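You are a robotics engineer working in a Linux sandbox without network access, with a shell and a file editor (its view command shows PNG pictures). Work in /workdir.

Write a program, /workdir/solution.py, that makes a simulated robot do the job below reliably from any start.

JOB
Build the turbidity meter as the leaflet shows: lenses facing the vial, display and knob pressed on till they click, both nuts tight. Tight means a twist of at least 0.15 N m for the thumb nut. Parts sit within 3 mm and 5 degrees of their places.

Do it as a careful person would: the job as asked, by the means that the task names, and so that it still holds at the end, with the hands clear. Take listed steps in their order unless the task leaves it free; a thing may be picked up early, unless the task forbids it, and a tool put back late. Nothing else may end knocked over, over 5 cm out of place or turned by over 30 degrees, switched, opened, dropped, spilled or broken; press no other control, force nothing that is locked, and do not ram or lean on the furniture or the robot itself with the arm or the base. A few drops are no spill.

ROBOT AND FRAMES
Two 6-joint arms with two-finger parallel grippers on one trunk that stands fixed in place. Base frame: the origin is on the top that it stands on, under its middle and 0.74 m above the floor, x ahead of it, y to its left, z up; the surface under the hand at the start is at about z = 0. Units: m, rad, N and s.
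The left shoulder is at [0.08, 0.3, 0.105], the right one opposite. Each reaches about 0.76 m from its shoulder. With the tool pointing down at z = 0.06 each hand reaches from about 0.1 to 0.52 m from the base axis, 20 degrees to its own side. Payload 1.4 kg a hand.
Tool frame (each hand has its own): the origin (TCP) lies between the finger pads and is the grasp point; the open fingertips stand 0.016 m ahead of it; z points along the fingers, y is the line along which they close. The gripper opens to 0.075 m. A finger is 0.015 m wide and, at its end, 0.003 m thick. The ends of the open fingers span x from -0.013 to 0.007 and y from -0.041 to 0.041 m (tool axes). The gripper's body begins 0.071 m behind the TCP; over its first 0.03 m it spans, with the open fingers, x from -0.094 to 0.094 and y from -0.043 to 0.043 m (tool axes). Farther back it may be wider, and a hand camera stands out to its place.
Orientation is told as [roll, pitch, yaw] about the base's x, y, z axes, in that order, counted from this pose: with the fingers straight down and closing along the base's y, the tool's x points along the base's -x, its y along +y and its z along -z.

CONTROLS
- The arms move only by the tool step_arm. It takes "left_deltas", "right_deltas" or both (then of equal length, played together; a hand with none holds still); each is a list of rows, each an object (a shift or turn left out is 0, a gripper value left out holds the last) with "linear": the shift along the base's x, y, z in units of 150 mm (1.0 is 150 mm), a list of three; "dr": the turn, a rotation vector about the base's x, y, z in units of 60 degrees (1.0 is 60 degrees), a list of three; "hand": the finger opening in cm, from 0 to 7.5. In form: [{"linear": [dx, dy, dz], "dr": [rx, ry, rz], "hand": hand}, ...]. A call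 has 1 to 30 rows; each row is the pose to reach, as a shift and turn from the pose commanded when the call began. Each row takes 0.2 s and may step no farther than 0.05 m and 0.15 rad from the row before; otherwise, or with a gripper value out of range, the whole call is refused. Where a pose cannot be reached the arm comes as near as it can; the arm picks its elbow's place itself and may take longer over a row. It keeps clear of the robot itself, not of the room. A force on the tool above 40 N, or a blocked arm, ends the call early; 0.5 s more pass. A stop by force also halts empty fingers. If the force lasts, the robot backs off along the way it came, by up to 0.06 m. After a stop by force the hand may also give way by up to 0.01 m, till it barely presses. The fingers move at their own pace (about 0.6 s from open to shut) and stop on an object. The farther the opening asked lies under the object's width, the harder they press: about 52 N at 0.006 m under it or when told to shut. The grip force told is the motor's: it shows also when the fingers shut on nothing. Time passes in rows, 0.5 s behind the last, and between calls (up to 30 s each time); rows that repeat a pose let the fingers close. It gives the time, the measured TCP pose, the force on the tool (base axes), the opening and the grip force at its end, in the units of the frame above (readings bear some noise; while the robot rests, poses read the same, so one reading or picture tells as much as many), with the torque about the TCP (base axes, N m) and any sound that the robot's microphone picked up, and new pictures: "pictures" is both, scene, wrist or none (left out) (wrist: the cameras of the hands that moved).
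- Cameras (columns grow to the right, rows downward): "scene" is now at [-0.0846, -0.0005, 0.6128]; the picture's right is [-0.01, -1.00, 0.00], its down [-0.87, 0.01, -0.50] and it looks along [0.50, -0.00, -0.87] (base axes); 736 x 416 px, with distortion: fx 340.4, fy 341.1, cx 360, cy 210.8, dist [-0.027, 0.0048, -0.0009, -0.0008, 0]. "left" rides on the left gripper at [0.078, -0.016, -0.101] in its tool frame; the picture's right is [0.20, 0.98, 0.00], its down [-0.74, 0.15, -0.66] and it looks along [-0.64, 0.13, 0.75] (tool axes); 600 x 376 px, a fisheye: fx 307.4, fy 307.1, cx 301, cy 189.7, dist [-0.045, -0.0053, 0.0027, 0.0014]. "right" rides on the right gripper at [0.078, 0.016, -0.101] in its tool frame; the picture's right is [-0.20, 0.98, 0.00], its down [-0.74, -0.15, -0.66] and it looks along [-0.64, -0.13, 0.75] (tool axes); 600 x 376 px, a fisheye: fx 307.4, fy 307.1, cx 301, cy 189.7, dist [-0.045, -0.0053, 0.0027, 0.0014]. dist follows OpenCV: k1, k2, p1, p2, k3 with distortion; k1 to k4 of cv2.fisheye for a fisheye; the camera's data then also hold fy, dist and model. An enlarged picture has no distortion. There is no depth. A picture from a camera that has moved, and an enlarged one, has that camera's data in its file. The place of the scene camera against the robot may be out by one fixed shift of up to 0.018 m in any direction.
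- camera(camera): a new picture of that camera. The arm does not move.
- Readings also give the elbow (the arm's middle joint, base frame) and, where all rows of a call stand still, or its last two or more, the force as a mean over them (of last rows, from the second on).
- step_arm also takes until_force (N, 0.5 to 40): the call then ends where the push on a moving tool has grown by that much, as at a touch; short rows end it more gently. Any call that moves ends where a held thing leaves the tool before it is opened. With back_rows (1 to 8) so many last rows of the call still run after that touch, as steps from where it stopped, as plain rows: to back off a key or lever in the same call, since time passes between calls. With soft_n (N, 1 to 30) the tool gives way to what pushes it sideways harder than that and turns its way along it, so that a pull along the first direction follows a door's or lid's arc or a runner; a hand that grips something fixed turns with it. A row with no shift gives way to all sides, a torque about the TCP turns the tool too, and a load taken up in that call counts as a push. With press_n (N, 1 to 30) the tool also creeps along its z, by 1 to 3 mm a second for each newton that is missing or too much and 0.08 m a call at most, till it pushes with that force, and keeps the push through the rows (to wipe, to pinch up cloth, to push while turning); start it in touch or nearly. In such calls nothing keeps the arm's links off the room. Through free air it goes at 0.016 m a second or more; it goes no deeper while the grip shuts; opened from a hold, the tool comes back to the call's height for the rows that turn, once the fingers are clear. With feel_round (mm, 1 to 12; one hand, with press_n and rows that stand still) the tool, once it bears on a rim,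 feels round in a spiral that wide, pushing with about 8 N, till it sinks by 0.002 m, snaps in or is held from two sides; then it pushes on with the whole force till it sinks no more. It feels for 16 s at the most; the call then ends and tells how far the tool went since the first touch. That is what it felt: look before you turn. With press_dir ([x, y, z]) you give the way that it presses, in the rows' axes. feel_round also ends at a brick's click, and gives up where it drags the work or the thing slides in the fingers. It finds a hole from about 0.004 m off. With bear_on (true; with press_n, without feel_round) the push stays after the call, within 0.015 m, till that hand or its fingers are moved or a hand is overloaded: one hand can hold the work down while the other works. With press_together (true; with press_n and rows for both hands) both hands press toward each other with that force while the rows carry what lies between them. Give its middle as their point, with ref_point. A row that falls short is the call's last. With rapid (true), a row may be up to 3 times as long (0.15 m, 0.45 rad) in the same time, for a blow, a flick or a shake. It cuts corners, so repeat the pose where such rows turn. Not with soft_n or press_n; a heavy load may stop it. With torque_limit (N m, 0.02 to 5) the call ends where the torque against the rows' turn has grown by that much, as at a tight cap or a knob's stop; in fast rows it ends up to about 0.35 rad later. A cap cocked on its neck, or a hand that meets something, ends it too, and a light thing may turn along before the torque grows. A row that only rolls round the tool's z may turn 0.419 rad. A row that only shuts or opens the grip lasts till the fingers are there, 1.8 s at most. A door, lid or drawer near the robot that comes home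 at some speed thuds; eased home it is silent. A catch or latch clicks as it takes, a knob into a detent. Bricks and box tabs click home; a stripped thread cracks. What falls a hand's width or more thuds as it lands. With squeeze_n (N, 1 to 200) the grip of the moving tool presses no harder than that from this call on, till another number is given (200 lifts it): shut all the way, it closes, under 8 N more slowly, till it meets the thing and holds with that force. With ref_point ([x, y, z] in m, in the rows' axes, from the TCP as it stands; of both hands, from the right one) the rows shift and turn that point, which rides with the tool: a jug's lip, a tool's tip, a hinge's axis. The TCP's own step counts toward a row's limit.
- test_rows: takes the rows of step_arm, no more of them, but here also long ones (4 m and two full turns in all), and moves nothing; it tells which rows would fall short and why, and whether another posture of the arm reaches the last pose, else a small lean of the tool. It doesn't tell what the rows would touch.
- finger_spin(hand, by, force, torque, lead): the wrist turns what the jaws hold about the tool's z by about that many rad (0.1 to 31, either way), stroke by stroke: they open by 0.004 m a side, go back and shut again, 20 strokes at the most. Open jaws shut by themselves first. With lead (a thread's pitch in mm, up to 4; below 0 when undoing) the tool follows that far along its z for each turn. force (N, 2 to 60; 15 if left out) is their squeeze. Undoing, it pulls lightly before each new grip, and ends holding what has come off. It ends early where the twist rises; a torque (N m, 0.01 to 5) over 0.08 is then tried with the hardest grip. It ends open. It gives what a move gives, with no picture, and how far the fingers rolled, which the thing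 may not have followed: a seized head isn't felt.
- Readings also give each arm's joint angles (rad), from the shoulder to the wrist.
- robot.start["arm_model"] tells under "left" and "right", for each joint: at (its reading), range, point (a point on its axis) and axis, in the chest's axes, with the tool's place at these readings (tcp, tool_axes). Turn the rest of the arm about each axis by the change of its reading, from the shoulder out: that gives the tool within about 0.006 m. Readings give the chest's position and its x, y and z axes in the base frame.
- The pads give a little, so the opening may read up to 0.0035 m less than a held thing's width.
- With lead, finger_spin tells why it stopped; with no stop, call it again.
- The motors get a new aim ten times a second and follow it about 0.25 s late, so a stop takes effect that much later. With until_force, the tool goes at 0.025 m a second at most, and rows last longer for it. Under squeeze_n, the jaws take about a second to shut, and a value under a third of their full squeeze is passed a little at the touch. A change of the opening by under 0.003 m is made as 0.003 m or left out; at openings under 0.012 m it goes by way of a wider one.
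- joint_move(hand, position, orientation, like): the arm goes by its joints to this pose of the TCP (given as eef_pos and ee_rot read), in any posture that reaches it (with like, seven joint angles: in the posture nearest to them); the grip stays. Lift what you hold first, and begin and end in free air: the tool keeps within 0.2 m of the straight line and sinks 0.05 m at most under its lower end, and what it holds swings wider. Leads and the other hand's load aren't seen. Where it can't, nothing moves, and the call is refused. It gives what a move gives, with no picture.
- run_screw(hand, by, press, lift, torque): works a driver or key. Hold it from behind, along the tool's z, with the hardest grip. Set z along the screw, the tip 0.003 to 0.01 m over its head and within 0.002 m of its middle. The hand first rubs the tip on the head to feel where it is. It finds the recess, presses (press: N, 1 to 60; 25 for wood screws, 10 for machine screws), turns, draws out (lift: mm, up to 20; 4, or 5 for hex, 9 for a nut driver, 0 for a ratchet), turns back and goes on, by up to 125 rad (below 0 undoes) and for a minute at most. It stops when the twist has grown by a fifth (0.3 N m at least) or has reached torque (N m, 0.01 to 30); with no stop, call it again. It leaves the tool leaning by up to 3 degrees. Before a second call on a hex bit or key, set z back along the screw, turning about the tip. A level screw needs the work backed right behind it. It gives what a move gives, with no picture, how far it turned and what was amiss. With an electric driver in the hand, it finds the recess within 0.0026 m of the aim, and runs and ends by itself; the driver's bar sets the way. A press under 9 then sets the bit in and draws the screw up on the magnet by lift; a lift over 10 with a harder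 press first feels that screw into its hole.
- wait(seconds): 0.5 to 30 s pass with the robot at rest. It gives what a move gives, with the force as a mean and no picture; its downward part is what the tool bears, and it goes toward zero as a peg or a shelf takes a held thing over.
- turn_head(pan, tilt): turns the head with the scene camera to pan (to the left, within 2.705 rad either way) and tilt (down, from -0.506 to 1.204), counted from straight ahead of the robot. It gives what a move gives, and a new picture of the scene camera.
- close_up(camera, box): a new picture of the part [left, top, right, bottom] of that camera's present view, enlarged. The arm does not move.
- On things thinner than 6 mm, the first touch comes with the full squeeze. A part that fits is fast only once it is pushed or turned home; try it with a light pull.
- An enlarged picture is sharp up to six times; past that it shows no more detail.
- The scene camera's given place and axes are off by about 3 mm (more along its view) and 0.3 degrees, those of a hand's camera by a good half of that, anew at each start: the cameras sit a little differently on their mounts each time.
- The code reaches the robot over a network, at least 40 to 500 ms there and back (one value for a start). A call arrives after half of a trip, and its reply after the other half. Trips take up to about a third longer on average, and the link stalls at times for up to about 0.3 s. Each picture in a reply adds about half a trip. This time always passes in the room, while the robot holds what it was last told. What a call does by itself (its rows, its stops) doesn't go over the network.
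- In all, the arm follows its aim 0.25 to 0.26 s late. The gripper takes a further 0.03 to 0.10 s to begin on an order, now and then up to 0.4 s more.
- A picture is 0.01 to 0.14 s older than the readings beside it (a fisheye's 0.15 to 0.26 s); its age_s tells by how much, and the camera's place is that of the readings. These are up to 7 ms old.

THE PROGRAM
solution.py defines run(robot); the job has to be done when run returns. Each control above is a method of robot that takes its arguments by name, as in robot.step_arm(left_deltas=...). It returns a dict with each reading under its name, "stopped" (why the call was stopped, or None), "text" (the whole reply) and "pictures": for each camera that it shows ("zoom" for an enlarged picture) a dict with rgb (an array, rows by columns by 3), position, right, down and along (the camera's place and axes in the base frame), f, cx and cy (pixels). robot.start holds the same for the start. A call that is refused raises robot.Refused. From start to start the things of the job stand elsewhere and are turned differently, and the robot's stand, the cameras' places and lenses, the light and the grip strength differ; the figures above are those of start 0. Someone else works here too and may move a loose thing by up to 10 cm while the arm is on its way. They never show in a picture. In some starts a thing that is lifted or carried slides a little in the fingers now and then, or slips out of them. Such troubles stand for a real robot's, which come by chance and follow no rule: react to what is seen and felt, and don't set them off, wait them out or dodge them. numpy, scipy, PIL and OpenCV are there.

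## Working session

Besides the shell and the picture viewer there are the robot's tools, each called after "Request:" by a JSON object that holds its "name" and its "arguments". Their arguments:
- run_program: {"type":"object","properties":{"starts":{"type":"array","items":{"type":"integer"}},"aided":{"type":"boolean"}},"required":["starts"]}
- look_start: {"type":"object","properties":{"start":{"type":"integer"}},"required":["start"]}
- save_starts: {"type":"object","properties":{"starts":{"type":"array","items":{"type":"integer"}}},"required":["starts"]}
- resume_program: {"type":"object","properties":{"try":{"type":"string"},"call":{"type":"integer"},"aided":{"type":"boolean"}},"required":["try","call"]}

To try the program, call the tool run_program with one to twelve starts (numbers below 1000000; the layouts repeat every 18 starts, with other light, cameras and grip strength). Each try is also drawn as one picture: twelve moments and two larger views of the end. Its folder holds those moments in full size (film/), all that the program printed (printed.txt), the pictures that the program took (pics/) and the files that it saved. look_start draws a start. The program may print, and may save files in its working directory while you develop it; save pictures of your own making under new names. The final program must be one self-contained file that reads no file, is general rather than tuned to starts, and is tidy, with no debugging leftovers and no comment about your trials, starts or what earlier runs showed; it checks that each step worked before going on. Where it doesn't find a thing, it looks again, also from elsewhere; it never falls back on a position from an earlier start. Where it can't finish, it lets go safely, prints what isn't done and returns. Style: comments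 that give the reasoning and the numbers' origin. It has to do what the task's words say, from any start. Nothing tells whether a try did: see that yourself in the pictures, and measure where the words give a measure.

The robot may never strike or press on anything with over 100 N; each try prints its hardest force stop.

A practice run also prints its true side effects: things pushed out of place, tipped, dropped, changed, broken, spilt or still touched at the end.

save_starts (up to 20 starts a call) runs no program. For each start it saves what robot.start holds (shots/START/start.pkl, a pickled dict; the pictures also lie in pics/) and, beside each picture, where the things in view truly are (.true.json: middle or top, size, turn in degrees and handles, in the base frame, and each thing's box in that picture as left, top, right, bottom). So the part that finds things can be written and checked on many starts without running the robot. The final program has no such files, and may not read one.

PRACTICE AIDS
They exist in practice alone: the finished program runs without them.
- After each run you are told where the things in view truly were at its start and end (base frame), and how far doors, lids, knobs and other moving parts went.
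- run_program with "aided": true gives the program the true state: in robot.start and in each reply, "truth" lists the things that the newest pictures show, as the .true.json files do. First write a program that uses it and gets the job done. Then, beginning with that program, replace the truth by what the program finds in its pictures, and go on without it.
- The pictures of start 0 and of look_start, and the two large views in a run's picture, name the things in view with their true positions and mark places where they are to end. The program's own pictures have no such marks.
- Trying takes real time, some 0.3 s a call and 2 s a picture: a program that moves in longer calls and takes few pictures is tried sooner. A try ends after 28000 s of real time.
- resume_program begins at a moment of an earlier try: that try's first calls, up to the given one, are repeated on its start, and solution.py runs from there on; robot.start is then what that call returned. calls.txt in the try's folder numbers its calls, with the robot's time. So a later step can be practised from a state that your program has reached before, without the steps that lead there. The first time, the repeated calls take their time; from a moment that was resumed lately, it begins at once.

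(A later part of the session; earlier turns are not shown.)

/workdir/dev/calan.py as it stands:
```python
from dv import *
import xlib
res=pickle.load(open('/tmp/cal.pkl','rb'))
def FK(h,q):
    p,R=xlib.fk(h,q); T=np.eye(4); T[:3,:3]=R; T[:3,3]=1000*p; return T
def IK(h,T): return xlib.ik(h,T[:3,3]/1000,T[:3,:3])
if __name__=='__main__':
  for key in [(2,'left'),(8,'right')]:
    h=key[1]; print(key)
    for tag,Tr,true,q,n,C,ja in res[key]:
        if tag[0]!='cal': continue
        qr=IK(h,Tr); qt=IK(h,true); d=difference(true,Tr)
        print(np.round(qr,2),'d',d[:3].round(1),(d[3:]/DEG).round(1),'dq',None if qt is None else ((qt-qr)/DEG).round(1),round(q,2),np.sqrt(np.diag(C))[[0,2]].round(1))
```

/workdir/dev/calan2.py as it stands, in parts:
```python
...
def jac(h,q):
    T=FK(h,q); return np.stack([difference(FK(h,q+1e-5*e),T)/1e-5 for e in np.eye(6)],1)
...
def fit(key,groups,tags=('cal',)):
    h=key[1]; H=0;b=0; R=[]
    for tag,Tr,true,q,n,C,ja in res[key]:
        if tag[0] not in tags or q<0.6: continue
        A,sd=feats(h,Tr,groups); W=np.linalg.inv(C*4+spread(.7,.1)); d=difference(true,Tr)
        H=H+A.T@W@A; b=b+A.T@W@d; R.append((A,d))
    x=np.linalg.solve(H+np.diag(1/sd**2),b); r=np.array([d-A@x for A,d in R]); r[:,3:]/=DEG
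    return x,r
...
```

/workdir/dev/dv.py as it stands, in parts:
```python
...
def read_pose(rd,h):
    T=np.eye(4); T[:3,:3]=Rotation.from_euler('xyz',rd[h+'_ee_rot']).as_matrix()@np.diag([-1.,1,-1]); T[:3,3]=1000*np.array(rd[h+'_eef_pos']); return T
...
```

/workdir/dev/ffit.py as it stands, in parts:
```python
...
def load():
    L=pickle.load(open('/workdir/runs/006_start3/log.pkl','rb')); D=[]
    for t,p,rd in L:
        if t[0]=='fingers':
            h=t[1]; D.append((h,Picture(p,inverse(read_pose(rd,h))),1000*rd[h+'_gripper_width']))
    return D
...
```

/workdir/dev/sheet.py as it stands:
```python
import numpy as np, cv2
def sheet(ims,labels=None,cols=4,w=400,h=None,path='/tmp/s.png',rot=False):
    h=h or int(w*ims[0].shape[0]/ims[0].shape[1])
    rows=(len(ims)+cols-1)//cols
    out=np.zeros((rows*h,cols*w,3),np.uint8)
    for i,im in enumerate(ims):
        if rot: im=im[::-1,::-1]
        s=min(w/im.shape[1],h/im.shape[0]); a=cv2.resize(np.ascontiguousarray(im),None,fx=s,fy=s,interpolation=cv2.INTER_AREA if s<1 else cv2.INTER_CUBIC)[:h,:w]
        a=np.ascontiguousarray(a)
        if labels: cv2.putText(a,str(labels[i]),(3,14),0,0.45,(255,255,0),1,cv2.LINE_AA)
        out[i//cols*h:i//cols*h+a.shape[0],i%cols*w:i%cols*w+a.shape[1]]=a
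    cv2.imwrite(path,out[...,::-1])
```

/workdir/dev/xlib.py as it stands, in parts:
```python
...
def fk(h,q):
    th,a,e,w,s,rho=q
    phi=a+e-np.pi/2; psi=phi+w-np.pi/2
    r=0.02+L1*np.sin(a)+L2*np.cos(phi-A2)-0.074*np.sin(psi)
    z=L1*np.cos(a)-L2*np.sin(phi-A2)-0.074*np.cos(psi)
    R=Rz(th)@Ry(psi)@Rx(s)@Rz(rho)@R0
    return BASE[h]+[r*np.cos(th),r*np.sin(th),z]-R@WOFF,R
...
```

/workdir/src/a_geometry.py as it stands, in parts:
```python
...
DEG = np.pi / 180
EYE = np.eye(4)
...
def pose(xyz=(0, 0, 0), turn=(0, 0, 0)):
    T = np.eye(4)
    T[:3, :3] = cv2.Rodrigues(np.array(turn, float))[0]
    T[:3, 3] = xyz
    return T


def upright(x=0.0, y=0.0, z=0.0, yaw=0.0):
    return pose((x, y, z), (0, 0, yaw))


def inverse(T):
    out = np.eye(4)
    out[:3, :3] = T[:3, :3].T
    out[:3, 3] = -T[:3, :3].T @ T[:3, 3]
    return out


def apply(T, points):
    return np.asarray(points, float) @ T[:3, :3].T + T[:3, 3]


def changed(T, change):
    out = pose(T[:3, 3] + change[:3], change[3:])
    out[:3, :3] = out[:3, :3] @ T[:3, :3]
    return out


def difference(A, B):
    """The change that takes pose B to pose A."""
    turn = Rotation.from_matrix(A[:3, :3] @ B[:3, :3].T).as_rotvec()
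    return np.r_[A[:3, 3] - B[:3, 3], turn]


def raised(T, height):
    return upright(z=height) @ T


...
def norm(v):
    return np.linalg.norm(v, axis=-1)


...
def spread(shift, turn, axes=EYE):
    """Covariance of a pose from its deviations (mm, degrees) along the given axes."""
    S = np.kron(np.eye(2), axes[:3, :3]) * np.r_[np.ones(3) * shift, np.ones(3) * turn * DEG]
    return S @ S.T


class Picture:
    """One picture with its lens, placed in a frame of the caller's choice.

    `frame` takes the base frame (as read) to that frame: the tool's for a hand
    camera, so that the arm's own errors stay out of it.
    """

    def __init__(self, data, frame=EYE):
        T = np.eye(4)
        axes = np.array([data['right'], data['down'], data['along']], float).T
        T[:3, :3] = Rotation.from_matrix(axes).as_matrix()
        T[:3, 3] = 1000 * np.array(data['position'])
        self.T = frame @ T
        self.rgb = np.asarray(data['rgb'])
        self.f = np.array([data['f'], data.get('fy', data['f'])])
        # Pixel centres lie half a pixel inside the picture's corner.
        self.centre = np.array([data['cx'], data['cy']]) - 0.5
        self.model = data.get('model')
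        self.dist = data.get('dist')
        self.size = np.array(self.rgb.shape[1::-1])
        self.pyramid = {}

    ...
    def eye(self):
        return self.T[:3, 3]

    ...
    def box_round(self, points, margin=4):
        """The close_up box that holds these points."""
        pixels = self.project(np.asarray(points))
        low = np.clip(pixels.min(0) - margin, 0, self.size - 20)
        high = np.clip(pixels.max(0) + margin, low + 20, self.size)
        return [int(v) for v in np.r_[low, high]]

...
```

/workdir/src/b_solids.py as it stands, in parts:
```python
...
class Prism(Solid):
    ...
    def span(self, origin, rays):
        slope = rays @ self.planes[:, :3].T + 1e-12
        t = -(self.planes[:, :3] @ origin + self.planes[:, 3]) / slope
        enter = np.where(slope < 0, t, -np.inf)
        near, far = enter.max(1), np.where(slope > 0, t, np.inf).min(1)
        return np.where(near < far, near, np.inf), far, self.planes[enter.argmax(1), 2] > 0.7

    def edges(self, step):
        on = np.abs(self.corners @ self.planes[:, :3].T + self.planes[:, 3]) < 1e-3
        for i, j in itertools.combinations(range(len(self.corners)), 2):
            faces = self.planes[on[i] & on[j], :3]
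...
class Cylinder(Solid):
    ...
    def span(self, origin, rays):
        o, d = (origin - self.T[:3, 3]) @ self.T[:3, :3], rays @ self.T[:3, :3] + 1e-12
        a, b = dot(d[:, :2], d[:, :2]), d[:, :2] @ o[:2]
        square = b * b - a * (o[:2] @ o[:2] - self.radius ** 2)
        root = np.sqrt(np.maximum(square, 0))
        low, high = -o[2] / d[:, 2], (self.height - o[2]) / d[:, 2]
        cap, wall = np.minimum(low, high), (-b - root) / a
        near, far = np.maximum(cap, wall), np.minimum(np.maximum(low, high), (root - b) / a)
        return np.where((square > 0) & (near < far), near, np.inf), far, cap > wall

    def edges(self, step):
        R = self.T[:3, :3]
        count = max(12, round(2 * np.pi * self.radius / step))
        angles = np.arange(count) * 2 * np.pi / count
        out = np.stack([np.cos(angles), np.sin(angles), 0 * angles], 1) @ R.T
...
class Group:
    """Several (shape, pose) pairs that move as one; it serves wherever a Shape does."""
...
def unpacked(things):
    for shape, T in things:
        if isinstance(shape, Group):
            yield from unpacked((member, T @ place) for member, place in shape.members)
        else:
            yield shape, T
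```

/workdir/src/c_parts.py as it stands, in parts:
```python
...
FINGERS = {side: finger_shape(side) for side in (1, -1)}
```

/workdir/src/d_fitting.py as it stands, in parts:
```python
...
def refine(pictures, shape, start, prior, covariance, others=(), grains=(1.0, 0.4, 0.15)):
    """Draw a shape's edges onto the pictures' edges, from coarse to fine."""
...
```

```bash
cd /workdir; cat > dev/calan3.py <<'EOF'
from calan2 import *
G=['q','shift','sag','rot']
for k in res: print(k,fit(k,G)[0].round(1),np.sqrt((fit(k,G)[1]**2).mean(0)))
E=[]
for key in res:
    h=key[1]; prev=None
    for tag,Tr,true,q,n,C,ja in res[key]:
        if tag[0]=='small' and prev is not None and q>0.6:
            dr=difference(Tr,prev[0]); dt=difference(true,prev[1]); qq=IK(h,Tr); J=jac(h,qq)
            E.append(np.r_[dr[:3],dt[:3]-dr[:3],(dt[3:]-dr[3:])/DEG,np.linalg.solve(J,dr)/DEG,np.linalg.solve(J,dt-dr)/DEG])
        prev=(Tr,true)
E=np.array(E); print(E[:16].round(2)); print('rms',np.sqrt((E**2).mean(0)), 'med',np.median(np.abs(E),0))
for j in range(6):
    a=E[:,9+j]; b=E[:,15+j]; print(j,'slope',np.sum(a*b)/np.sum(a*a),'sign',np.median(b*np.sign(a)))
EOF
cd dev; python3 calan3.py
```

```text
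(2, 'left') [ -0.2  -0.1  -0.   -3.2   2.3  -0.1 -13.2  -6.6   1.2   0.2  -0.7  -0.   -0.5  -0.1] [0.74 0.6  0.94 0.24 0.32 0.17]
(2, 'right') [ 0.2 -0.4  0.   5.2 -1.4  0.1 24.4  3.9 -3.6 -0.5 -0.8  0.  -0.4 -0.9] [0.83 0.9  1.19 0.45 0.34 0.17]
(5, 'left') [ 0.3  0.3 -0.8  4.1 -1.1 -2.4 17.1 -0.  -1.6  0.3 -0.3  0.  -0.1 -1.1] [0.83 0.95 0.72 0.2  0.3  0.15]
(5, 'right') [ 0.5 -0.4 -0.4  3.5 -2.3  0.7 13.4  3.8 -4.4  0.1 -0.1  0.1 -0.3 -0.3] [0.7  0.67 0.6  0.21 0.32 0.13]
(8, 'left') [ 0.4  0.8  0.   0.6 -1.9  0.1  5.6  2.9  1.4  0.1 -1.   0.  -0.1 -1. ] [0.83 1.05 0.69 0.18 0.26 0.15]
(8, 'right') [-0.   0.1 -0.1  3.  -0.2 -2.  12.4  0.1 -5.1  0.1 -0.9 -0.  -0.4 -0.3] [1.07 0.9  1.   0.37 0.46 0.18]
(13, 'left') [ 0.   0.7  0.1 -0.5  0.3  1.7  0.6 -0.5  3.4  0.3 -0.8  0.  -0.1 -1. ] [0.64 1.07 0.57 0.11 0.16 0.14]
(13, 'right') [-0.  -0.1 -0.6  3.3  0.3 -1.1 13.8 -1.3 -3.6  0.1 -0.5 -0.  -0.3 -1. ] [1.12 1.08 0.6  0.34 0.37 0.15]
[[ 4.8  -1.4   0.4  -0.73 -0.71 -0.13 -0.01  0.14 -0.11  0.27  1.19 -1.93  0.74  0.   -0.1  -0.11  0.09 -0.09  0.1  -0.09  0.  ]
 [-2.4   0.1  -1.3   0.68  0.65  0.1   0.05 -0.05  0.12 -0.18 -0.19  0.64 -0.16 -0.05  0.07  0.11  0.01 -0.04  0.02  0.07  0.01]
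 [-1.2   3.1  -0.8  -0.53 -0.56 -0.11 -0.02  0.12 -0.06  0.18 -0.47  0.91 -0.2   0.16 -0.18 -0.08  0.07 -0.06  0.07 -0.09  0.01]
 [ 1.8  -2.4   2.8   1.11  1.23  0.17 -0.04 -0.11  0.22 -0.13  0.2  -1.02  0.29  0.05  0.14  0.24 -0.12  0.13 -0.12  0.03 -0.01]
 [ 3.5   0.1  -0.4   0.03 -0.13 -0.28 -0.03 -0.08  0.03  0.45  0.55 -0.79  0.3  -0.01 -0.05 -0.02 -0.05  0.13 -0.14  0.05  0.06]
 [-2.1   0.2  -1.9   1.15  0.55  0.16  0.    0.06  0.17 -0.27 -0.09  0.62 -0.25  0.15  0.44  0.2   0.07 -0.14  0.1  -0.05 -0.03]
 [-1.3   4.3  -1.5  -0.22 -0.11 -0.08  0.06  0.02 -0.09  0.19 -0.67  1.53 -0.35 -0.08 -0.19 -0.05  0.07 -0.09  0.08  0.02 -0.04]
 [-0.3  -2.7   2.5   0.72  0.58 -0.06 -0.09 -0.04  0.13 -0.21  0.04 -0.73  0.14 -0.02  0.22  0.14 -0.17  0.27 -0.2  -0.01 -0.01]
 [ 4.   -0.3   0.7   0.29 -0.   -0.07 -0.05  0.14 -0.05  0.03  0.98 -1.66  0.57 -0.01 -0.03  0.03  0.22 -0.31  0.22 -0.08 -0.07]
 [-2.6  -0.3  -3.   -0.01  0.26  0.12  0.12 -0.07  0.05 -0.06 -0.06  0.85 -0.15 -0.07  0.06 -0.01 -0.07  0.07 -0.05  0.13  0.05]
 [-0.6   4.3   0.3   0.28  0.18 -0.53 -0.17  0.06 -0.07  0.55 -0.29  0.38 -0.09  0.08 -0.55  0.1   0.1  -0.03 -0.03 -0.19 -0.15]
 [ 0.2  -2.    1.    0.62  1.77 -0.01 -0.02  0.1   0.18 -0.27 -0.1  -0.1  -0.03  0.    0.27  0.29  0.22 -0.32  0.2  -0.04 -0.11]
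 [ 3.   -0.7   3.5  -0.85 -0.89  0.41 -0.03 -0.   -0.19  0.13  0.18 -1.24  0.4  -0.01 -0.26 -0.18 -0.1   0.06  0.02 -0.02 -0.02]
 [-2.5  -0.4  -2.7   0.84  1.31 -0.04  0.02 -0.03  0.23 -0.28 -0.11  0.9  -0.33  0.07  0.12  0.23  0.    0.   -0.02  0.03  0.01]
 [-1.    3.3  -0.2  -0.63 -0.87 -0.28  0.04  0.13 -0.25  0.34 -0.38  0.73 -0.05 -0.01 -0.16 -0.16  0.1  -0.08  0.1  -0.03 -0.09]
 [ 4.1  -0.8   0.8   0.1  -0.53  0.09 -0.06  0.06 -0.06  0.07  0.78 -1.4   0.35 -0.09 -0.02 -0.05  0.1  -0.17  0.12 -0.07 -0.01]]
rms [2.36 2.03 1.73 0.72 1.01 0.34 0.08 0.08 0.15 0.28 0.41 0.86 0.28 0.05 0.25 0.19 0.14 0.21 0.16 0.06 0.07] med [1.6  1.4  1.   0.56 0.86 0.21 0.04 0.05 0.13 0.25 0.12 0.63 0.14 0.03 0.16 0.16 0.08 0.11 0.08 0.03 0.05]
0 slope -0.49826945669302064 sign -0.1557126417293246
1 slope -0.07211019599611257 sign -0.046447476697177525
2 slope -0.05968126906055709 sign -0.041730152903824876
3 slope -0.11580116979458055 sign -0.021167820790930162
4 slope -0.06356445767928348 sign 0.001336930259850081
5 slope -0.09171215119388695 sign -0.02670899836131237
```

```bash
cd /workdir; python3 - <<'EOF'
import pickle,numpy as np
for st in (0,7):
    S=pickle.load(open(f'shots/{st}/start.pkl','rb'))
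    for h in ('left','right'):
        m=S['arm_model'][h]
        print(st,h,type(m), list(m.keys()) if isinstance(m,dict) else len(m))
        js=m['joints'] if isinstance(m,dict) and 'joints' in m else m
        print([j['range'] for j in js] if isinstance(js,list) else js)
    print(S['chest position'],S['chest axes']); print({k:v for k,v in S['pictures']['left'].items() if k!='rgb'})
import json
for st in range(18):
    TT=json.load(open(f'shots/{st}/pics/000_scene.true.json'))['things']
    print(st,[(np.round(np.array(t['centre'])*1000).astype(int).tolist(),np.round(np.array(t['size'])*1000).astype(int).tolist(),t['yaw']) for t in TT if 'leaflet' in t['name']])
EOF
head -c 600 runs/007_start2/calls.txt
```

```text
0 left <class 'dict'> ['at', 'range', 'point', 'axis', 'slides', 'tcp', 'tool_axes']
{'at': [0.00628, 0.4496, 0.0, 1.34303, 1.37357, 1.56521, 0.00716], 'range': [[-2.58309, 3.01942], [-1.53589, 2.05949], [0.0, 0.0], [0.03491, 3.05433], [-1.53589, 1.53589], [0.03491, 3.10669], [-2.05949, 2.05949]], 'point': [[0.06, 0.3, -0.0409], [0.08, 0.2998, 0.0], [0.08, 0.2998, 0.0], [0.1947, 0.2991, 0.2378], [0.4469, 0.2975, 0.2424], [0.4846, 0.2973, 0.1675], [0.4442, 0.2974, 0.1332]], 'axis': [[0.0, 0.0, -1.0], [0.0063, 1.0, 0.0], [0.0, 0.0, 0.0], [0.0063, 1.0, 0.0], [0.0063, 1.0, 0.0], [0.9997, -0.0063, -0.0246], [0.0246, 0.0054, 0.9997]], 'slides': [False, False, False, False, False, False, False], 'tcp': [0.397, 0.2966, 0.0033], 'tool_axes': [[-0.9997, -0.0008, 0.0246], [-0.0009, 1.0, -0.0054], [-0.0246, -0.0054, -0.9997]]}
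0 right <class 'dict'> ['at', 'range', 'point', 'axis', 'slides', 'tcp', 'tool_axes']
{'at': [0.00646, 0.46618, 0.0, 1.2877, 1.4207, 1.56731, 0.0089], 'range': [[-2.58309, 3.01942], [-1.53589, 2.05949], [0.0, 0.0], [0.03491, 3.05433], [-1.53589, 1.53589], [0.03491, 3.10669], [-2.05949, 2.05949]], 'point': [[0.06, -0.3, -0.0409], [0.08, -0.2998, 0.0], [0.08, -0.2998, 0.0], [0.1987, -0.2991, 0.2359], [0.4505, -0.2975, 0.2503], [0.4875, -0.2972, 0.175], [0.4469, -0.2974, 0.141]], 'axis': [[0.0, 0.0, 1.0], [-0.0065, 1.0, 0.0], [0.0, 0.0, 0.0], [-0.0065, 1.0, 0.0], [-0.0065, 1.0, 0.0], [-0.9994, -0.0065, 0.0329], [-0.0329, 0.0032, -0.9995]], 'slides': [False, False, False, False, False, False, False], 'tcp': [0.3986, -0.2969, 0.0115], 'tool_axes': [[-0.9995, 0.0025, 0.0329], [0.0026, 1.0, 0.0031], [-0.0329, 0.0032, -0.9995]]}
[-0.0, -0.0002, 0.1049] [[1.0, 0.0, 0.0], [0.0, 1.0, 0.0], [0.0, 0.0, 1.0]]
{'position': array([0.3223, 0.2805, 0.2121]), 'right': array([-2.053e-01,  9.787e-01,  4.000e-04]), 'down': array([0.7542, 0.1579, 0.6373]), 'along': array([ 0.6237,  0.1311, -0.7706]), 'f': 307.4, 'cx': 301.0, 'cy': 189.7, 'fy': 307.1, 'dist': array([-0.045 , -0.0053,  0.0027,  0.0014]), 'model': 'fisheye', 'age_s': 0.229}
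7 left <class 'dict'> ['at', 'range', 'point', 'axis', 'slides', 'tcp', 'tool_axes']
{'at': [0.00628, 0.44872, 0.0, 1.33396, 1.39155, 1.56975, 0.00855], 'range': [[-2.58309, 3.01942], [-1.53589, 2.05949], [0.0, 0.0], [0.03491, 3.05433], [-1.53589, 1.53589], [0.03491, 3.10669], [-2.05949, 2.05949]], 'point': [[0.06, 0.3, -0.0409], [0.08, 0.2998, 0.0], [0.08, 0.2998, 0.0], [0.1945, 0.2991, 0.2379], [0.4466, 0.2975, 0.2451], [0.4837, 0.2973, 0.1698], [0.4431, 0.2975, 0.1358]], 'axis': [[0.0, 0.0, -1.0], [0.0063, 1.0, 0.0], [0.0, 0.0, 0.0], [0.0063, 1.0, 0.0], [0.0063, 1.0, 0.0], [0.9995, -0.0063, -0.0326], [0.0326, 0.0008, 0.9995]], 'slides': [False, False, False, False, False, False, False], 'tcp': [0.3948, 0.2973, 0.0063], 'tool_axes': [[-0.9995, -0.0023, 0.0326], [-0.0023, 1.0, -0.0008], [-0.0326, -0.0008, -0.9995]]}
7 right <class 'dict'> ['at', 'range', 'point', 'axis', 'slides', 'tcp', 'tool_axes']
{'at': [0.00611, 0.46356, 0.0, 1.28125, 1.43518, 1.56696, 0.0082], 'range': [[-2.58309, 3.01942], [-1.53589, 2.05949], [0.0, 0.0], [0.03491, 3.05433], [-1.53589, 1.53589], [0.03491, 3.10669], [-2.05949, 2.05949]], 'point': [[0.06, -0.3, -0.0409], [0.08, -0.2999, 0.0], [0.08, -0.2999, 0.0], [0.198, -0.2991, 0.2362], [0.4497, -0.2976, 0.2529], [0.4863, -0.2974, 0.1774], [0.4455, -0.2975, 0.1437]], 'axis': [[0.0, 0.0, 1.0], [-0.0061, 1.0, 0.0], [0.0, 0.0, 0.0], [-0.0061, 1.0, 0.0], [-0.0061, 1.0, 0.0], [-0.9992, -0.0061, 0.0383], [-0.0384, 0.0036, -0.9993]], 'slides': [False, False, False, False, False, False, False], 'tcp': [0.3965, -0.297, 0.0144], 'tool_axes': [[-0.9993, 0.0021, 0.0384], [0.0022, 1.0, 0.0035], [-0.0384, 0.0036, -0.9993]]}
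[0.0002, -0.0002, 0.1051] [[1.0, 0.0, 0.0], [0.0, 1.0, 0.0], [0.0, 0.0, 1.0]]
{'position': array([0.3211, 0.2806, 0.2159]), 'right': array([-0.2066,  0.9784,  0.0064]), 'down': array([0.7588, 0.1561, 0.6324]), 'along': array([ 0.6177,  0.1354, -0.7747]), 'f': 307.4, 'cx': 301.0, 'cy': 189.7, 'fy': 307.1, 'dist': array([-0.045 , -0.0053,  0.0027,  0.0014]), 'model': 'fisheye', 'age_s': 0.26}
0 []
1 []
2 []
3 []
4 []
5 []
6 []
7 []
8 []
9 []
10 [([572, -84, 133], [420, 193, 265], -91.0)]
11 [([619, -150, 133], [420, 193, 265], -90.0)]
12 [([568, 32, 133], [420, 193, 265], -91.0)]
13 []
14 [([598, -134, 133], [420, 193, 265], -86.0)]
15 [([623, -213, 133], [420, 193, 265], -89.0)]
16 []
17 []
1 1.4 s turn_head
2 6.7 s step_arm
3 7.9 s step_arm
4 13.1 s step_arm
5 14.3 s step_arm
6 17.3 s step_arm
7 18.6 s step_arm
8 21.4 s step_arm
9 22.7 s step_arm
10 24.1 s step_arm
11 24.7 s camera
12 26.2 s step_arm
13 26.7 s camera
14 28.2 s step_arm
15 28.8 s camera
16 30.3 s step_arm
17 30.9 s camera
18 33.2 s step_arm
19 34.4 s step_arm
20 39.1 s step_arm
21 40.4 s step_arm
22 42.9 s step_arm
23 44.2 s step_arm
24 47.7 s step_arm
25 48.9 s step_arm
26 50.4 s step_arm
27 51.0 s camera
28 52.4 s step_arm
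29 53.0 s camera
30 54.5 s step_arm
31 55.0 s camera
32 56.5 s step_arm
33 57.0 s camera
```

```bash
cd /workdir; python3 - <<'EOF'
s=open('src/a_geometry.py').read()
old=s[s.index('class Picture:'):s.index("        self.rgb = np.asarray")]
new='''def camera_pose(data):
    T = np.eye(4)
    axes = np.array([data['right'], data['down'], data['along']], float).T
    T[:3, :3] = Rotation.from_matrix(axes).as_matrix()
    T[:3, 3] = 1000 * np.array(data['position'])
    return T


class Picture:
    """One picture with its lens; T is the camera's pose in the frame that is measured in."""

    def __init__(self, data, T):
        self.T = T
'''
s=s.replace(old,new)
open('src/a_geometry.py','w').write(s)
s=open('src/b_solids.py').read()
s=s.replace('''        return np.where(near < far, near, np.inf), far, self.planes[enter.argmax(1), 2] > 0.7
''','''        return np.where(near < far, near, np.inf), far, self.planes[enter.argmax(1), 2] > 0.7

    def distance(self, points):
        return (points @ self.planes[:, :3].T + self.planes[:, 3]).max(1)
''')
s=s.replace('''        return np.where((square > 0) & (near < far), near, np.inf), far, cap > wall
''','''        return np.where((square > 0) & (near < far), near, np.inf), far, cap > wall

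    def distance(self, points):
        q = (points - self.T[:3, 3]) @ self.T[:3, :3]
        return np.maximum(norm(q[:, :2]) - self.radius, np.maximum(-q[:, 2], q[:, 2] - self.height))
''')
s+='''

def clearance(points, things, far=40.0):
    """The least distance from these points to the things, or `far` if that is less."""
    least = far
    for shape, T in unpacked(things):
        local = (points - T[:3, 3]) @ T[:3, :3]
        local = local[np.all((local > shape.low - least) & (local < shape.high + least), 1)]
        if len(local):
            least = max(0.0, min(least, *(solid.distance(local).min() for solid in shape.solids)))
    return least
'''
open('src/b_solids.py','w').write(s)
EOF
cat >> src/c_parts.py <<'EOF'


def fingers_at(opening):
    return Group([(shape, upright(y=side * opening / 2)) for side, shape in FINGERS.items()])
EOF
cat > src/e_arms.py <<'EOF'


# ----------------------------------------------------------------------------
# The arms. Joints: swing, shoulder, elbow, wrist pitch, wrist lean, roll. The
# lengths and ranges are those of robot.start["arm_model"].
# ----------------------------------------------------------------------------

SIDES = {'left': 1, 'right': -1}
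DOWN = pose(turn=(0, np.pi, 0))  # the tool's axes with the fingers straight down
UPPER_ARM, FOREARM, CRANK, WRIST = 264.0, np.hypot(245, 60), np.arctan2(60, 245), 74.0
WRIST_IN_TOOL = np.array([-44.0, 0.0, -166.3])
# The ranges, less 0.04 rad or more: the command lies that far from the reading at most.
LOWEST = np.array([-2.5, -0.75, 0.3, -1.45, -1.45, -2.0])
HIGHEST = np.array([2.5, 1.9, 2.7, 1.49, 1.45, 2.0])


def shoulder(side):
    return np.array([60.0, 300.0 * SIDES[side], 105.0])


def forward(side, q):
    swing, lift, elbow, pitch, lean, roll = q
    slope = lift + elbow - np.pi / 2
    tip = slope + pitch - np.pi / 2
    r = 20 + UPPER_ARM * np.sin(lift) + FOREARM * np.cos(slope - CRANK) - WRIST * np.sin(tip)
    z = UPPER_ARM * np.cos(lift) - FOREARM * np.sin(slope - CRANK) - WRIST * np.cos(tip)
    return (upright(*shoulder(side), swing) @ pose((r, 0, z), (0, tip, 0)) @ pose(turn=(lean, 0, 0))
            @ upright(yaw=roll) @ DOWN @ pose(-WRIST_IN_TOOL))


def joints_for(side, T):
    """Out of reach, the arm comes out stretched, which no range allows."""
    x, y, z = apply(T, WRIST_IN_TOOL) - shoulder(side)
    swing = np.arctan2(y, x)
    M = upright(yaw=-swing) @ T @ DOWN
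    tip = np.arctan2(M[0, 2], M[2, 2])
    r, z = np.hypot(x, y) - 20 + WRIST * np.sin(tip), z + WRIST * np.cos(tip)
    d = np.hypot(r, z)
    lift = np.arctan2(r, z) - np.arccos(np.clip(
        (UPPER_ARM ** 2 + d * d - FOREARM ** 2) / (2 * UPPER_ARM * d), -1, 1))
    slope = np.arctan2(UPPER_ARM * np.cos(lift) - z, r - UPPER_ARM * np.sin(lift)) + CRANK
    return np.array([swing, lift, slope + np.pi / 2 - lift, tip - slope + np.pi / 2,
                     -np.arcsin(np.clip(M[1, 2], -1, 1)), np.arctan2(M[1, 0], M[1, 1])])


def leeway(q):
    return min((q - LOWEST).min(), (HIGHEST - q).min())


class Belief:
    """One Kalman filter over both arms' errors and the places of the things on the table."""

    def __init__(self):
        self.x, self.P = np.zeros(0), np.zeros((0, 0))

    def add(self, mean, deviation):
        """New unknowns; returns where they stand in the state."""
        count = len(self.x)
        self.x = np.r_[self.x, mean]
        self.P = np.pad(self.P, (0, len(mean)))
        index = np.arange(count, len(self.x))
        self.reset(index, mean, deviation)
        return index

    def reset(self, index, mean, deviation):
        self.x[index] = mean
        self.P[index] = self.P[:, index] = 0
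        self.P[index, index] = np.square(deviation)

    def loosen(self, index, covariance):
        self.P[np.ix_(index, index)] += covariance

    def update(self, H, S, change, covariance):
        """H x, believed with covariance S, turns out changed by so much, with this covariance."""
        gain = self.P @ H.T @ np.linalg.inv(S)
        self.x += gain @ change
        self.P -= gain @ (S - covariance) @ gain.T
        self.P = (self.P + self.P.T) / 2


# An arm's errors, as (mean, deviation): six joint offsets (the wrist's make up the "2 to 6
# degrees"), sag of shoulder and elbow per 300 mm of lever, lean of the base, a fixed shift,
# and last what none of these explains at the present pose: play in the gears, mostly.
ERRORS = np.array([(0, 0.5), (0, 0.6), (0, 0.6), (0, 4), (0, 2.5), (0, 2.5), (-0.25, 0.3), (-0.7, 0.5),
                   (0, 0.3), (-0.55, 0.5), *[(0, 25)] * 3, *[(0, 0.9)] * 3, *[(0, 0.25)] * 3])
ERRORS[[*range(10), 16, 17, 18]] *= DEG


class Arm:
    """One arm with its hand camera. Poses are true ones unless they are called read."""

    def __init__(self, link, belief, side):
        self.link, self.belief, self.side = link, belief, side
        self.index = belief.add(*ERRORS.T)
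        self.held = self.grip = None
        # The errors' shifts cancel at the pose that the arm starts in, to a few millimetres.
        H = self.sensitivity()[:3]
        S = H @ belief.P @ H.T + 16 * np.eye(3)
        belief.update(H, S, (self.read - self.tool)[:3, 3], 0 * S)
        # The camera's place on its mount is found from the fingers that it sees.
        data = link.robot.start['pictures'][side]
        self.lens = Picture(data, inverse(self.read) @ camera_pose(data))
        fit = refine([self.lens], self.fingers, EYE, EYE, spread(3, 0.1), grains=(1.6, 1.6, 0.8, 0.4, 0.4))
        self.lens.T = inverse(fit.T) @ self.lens.T

    def reading(self, name):
        return self.link.last[f'{self.side}_{name}']

    @property
    def read(self):
        turn = Rotation.from_euler('xyz', self.reading('ee_rot')).as_rotvec()
        return pose(1000 * np.array(self.reading('eef_pos')), turn) @ DOWN

    @property
    def joints(self):
        return joints_for(self.side, self.read)

    @property
    def tool(self):
        return self.true_pose(self.joints, self.belief.x[self.index])

    @property
    def opening(self):
        return 1000 * self.reading('gripper_width')

    @property
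    def fingers(self):
        return fingers_at(self.opening)

    def bends(self, q, errors):
        """How far the true joints lie from these readings."""
        lever = np.cos(q[0]), np.sin(q[0]), 0
        reach = (forward(self.side, q)[:3, 3] - shoulder(self.side)) @ lever - 20
        bend = errors[:6].copy()
        bend[1:3] -= errors[6:8] * [reach, reach - UPPER_ARM * np.sin(q[1])] / 300
        return bend

    def footing(self, errors):
        base = shoulder(self.side)
        return pose(base + errors[10:13], (*errors[8:10], 0)) @ pose(-base)

    def true_pose(self, q, errors):
        T = self.footing(errors) @ forward(self.side, q + self.bends(q, errors))
        return changed(T, errors[13:])

    def joints_at(self, T):
        """The joint readings at which the tool truly has this pose."""
        errors = self.belief.x[self.index]
        q = joints_for(self.side, inverse(self.footing(errors)) @ changed(T, -errors[13:]))
        return q - self.bends(q - errors[:6], errors)

    def sensitivity(self):
        """How the tool's true pose depends on the filter's state."""
        H, q, errors = np.zeros((6, len(self.belief.x))), self.joints, self.belief.x[self.index]
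        T = self.true_pose(q, errors)
        for column, step in zip(self.index, 1e-5 * np.eye(len(errors))):
            H[:, column] = difference(self.true_pose(q, errors + step), T) / 1e-5
        return H

    def photo(self, points=None):
        """A picture placed in the tool's frame: the whole view, or a close-up round these points."""
        if points is None:
            data = self.link.call('camera', camera=self.side)['pictures'][self.side]
        else:
            box = self.lens.box_round(points)
            data = self.link.call('close_up', camera=self.side, box=box)['pictures']['zoom']
        return Picture(data, self.lens.T)

    def command(self, name, **arguments):
        """Any control that moves this arm. What play there was is forgotten with the way gone."""
        before = self.read
        reply = self.link.call(name, **arguments)
        way = difference(self.read, before)
        kept = np.exp(-(norm(way[:3]) + 150 * norm(way[3:]) + 2) / 120)
        local, belief = self.index[13:], self.belief
        belief.x[local] *= kept
        belief.P[local] *= kept
        belief.P[:, local] *= kept
        belief.loosen(local, np.diag(ERRORS[13:, 1] ** 2 * (1 - kept ** 2)))
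        return reply

    def play(self, path, opening=None, **options):
        """Run through these read poses, one a row; returns why it was stopped, or None."""
        start, rows = self.read, []
        for T in path:
            step = difference(T, start)
            rows.append({'linear': (step[:3] / 150).tolist(), 'dr': (step[3:] / (60 * DEG)).tolist()})
            if opening is not None:
                rows[-1]['hand'] = float(opening) / 10
        return self.command('step_arm', **{f'{self.side}_deltas': rows}, **options)['stopped']

    def settle(self, T, opening=None):
        """Come to a pose close by, with every joint arriving from the side that it always does.

        Friction and play then take up the same amount each time, so that small corrections come
        out true and a descent that follows goes straight. 0.6 degrees covers both.
        """
        q = self.joints_at(T)
        aside = self.joints_at(raised(T, 5)) - q
        aside[[0, 4, 5]] = 1e-6, 1e-6, -1e-6
        aside = np.sign(aside) * np.maximum(np.abs(aside), 0.6 * DEG)
        path = [forward(self.side, q + share * aside) for share in (1, 1, 0.5, 0, 0)]
        return self.play(straight(self.read, path[0], 25)[:-1] + path, opening)


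def straight(A, B, stride):
    """Poses from A (left out) to B, at most `stride` mm and 0.12 rad apart."""
    way = difference(B, A)
    count = int(max(norm(way[:3]) / stride, norm(way[3:]) / 0.12)) + 1
    return [changed(A, way * (i + 1) / count) for i in range(count)]


class Link:
    """The robot and its newest readings."""

    def __init__(self, robot):
        self.robot, self.last = robot, robot.start

    def call(self, name, **arguments):
        reply = getattr(self.robot, name)(**arguments)
        if 'left_eef_pos' in reply:
            self.last = reply
        return reply
EOF
cat > /tmp/t3.py <<'EOF'
import sys; sys.path.insert(0,'/workdir/dev')
from dv import *
import xlib
q=np.array([.3,.4,1.3,1.2,.2,.7]); T=forward('left',q); p,R=xlib.fk('left',q); print(T[:3,3]-1000*p,np.abs(T[:3,:3]-R).max(),joints_for('left',T))
class R: start=pickle.load(open('/workdir/shots/3/start.pkl','rb'))
b=Belief(); l=Link(R); a=Arm(l,b,'left'); print(a.read-read_pose(R.start,'left')); print(b.x, np.sqrt(np.diag(b.P))); print(difference(a.tool,a.read)); print(a.joints_at(a.tool)-a.joints, a.lens.T)
t=time.time(); [a.joints_at(T) for i in range(1000)]; print(time.time()-t)
for z in (20,35,60,85,110):
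    print(z,[ (r,np.round(joints_for('left',upright(60+r,300,z)@DOWN)[1:4],2).tolist()) for r in (100,150,300,400,440,470)])
EOF
python3 /tmp/t3.py
```

```text
[0. 0. 0.] 2.220446049250313e-16 [0.3 0.4 1.3 1.2 0.2 0.7]
[[ 0. -0.  0.  0.]
 [ 0.  0. -0.  0.]
 [-0. -0.  0.  0.]
 [ 0.  0.  0.  0.]]
[ 0.   -0.   -0.   -0.   -0.    0.   -0.   -0.01 -0.   -0.01  1.32 -0.01  0.02  0.   -0.    0.    0.    0.    0.  ] [ 0.01  0.01  0.01  0.06  0.04  0.04  0.01  0.01  0.01  0.01 14.23  8.5   7.09  0.9   0.9   0.9   0.    0.    0.  ]
[-0.03  0.    0.    0.    0.    0.  ]
[ 0.  0.  0. -0.  0. -0.] [[   0.2    -0.74   -0.64   78.87]
 [   0.98    0.15    0.13  -14.52]
 [   0.     -0.66    0.75 -103.01]
 [   0.      0.      0.      1.  ]]
0.15262341499328613
20 [(100, [-0.45, 2.59, 1.0]), (150, [-0.22, 2.45, 0.91]), (300, [0.35, 1.84, 0.95]), (400, [0.73, 1.25, 1.16]), (440, [0.93, 0.89, 1.32]), (470, [1.27, 0.24, 1.64])]
35 [(100, [-0.47, 2.54, 1.07]), (150, [-0.24, 2.4, 0.98]), (300, [0.33, 1.81, 1.01]), (400, [0.72, 1.21, 1.22]), (440, [0.93, 0.83, 1.38]), (470, [1.24, 0.24, 1.66])]
60 [(100, [-0.5, 2.45, 1.18]), (150, [-0.27, 2.32, 1.09]), (300, [0.3, 1.74, 1.1]), (400, [0.71, 1.12, 1.31]), (440, [0.95, 0.69, 1.5]), (470, [1.19, 0.24, 1.71])]
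85 [(100, [-0.51, 2.36, 1.29]), (150, [-0.29, 2.23, 1.2]), (300, [0.28, 1.66, 1.2]), (400, [0.71, 1.02, 1.41]), (440, [1.03, 0.44, 1.67]), (470, [1.15, 0.24, 1.75])]
110 [(100, [-0.51, 2.26, 1.39]), (150, [-0.3, 2.14, 1.3]), (300, [0.28, 1.57, 1.3]), (400, [0.73, 0.88, 1.53]), (440, [1.08, 0.24, 1.82]), (470, [1.11, 0.24, 1.79])]
```

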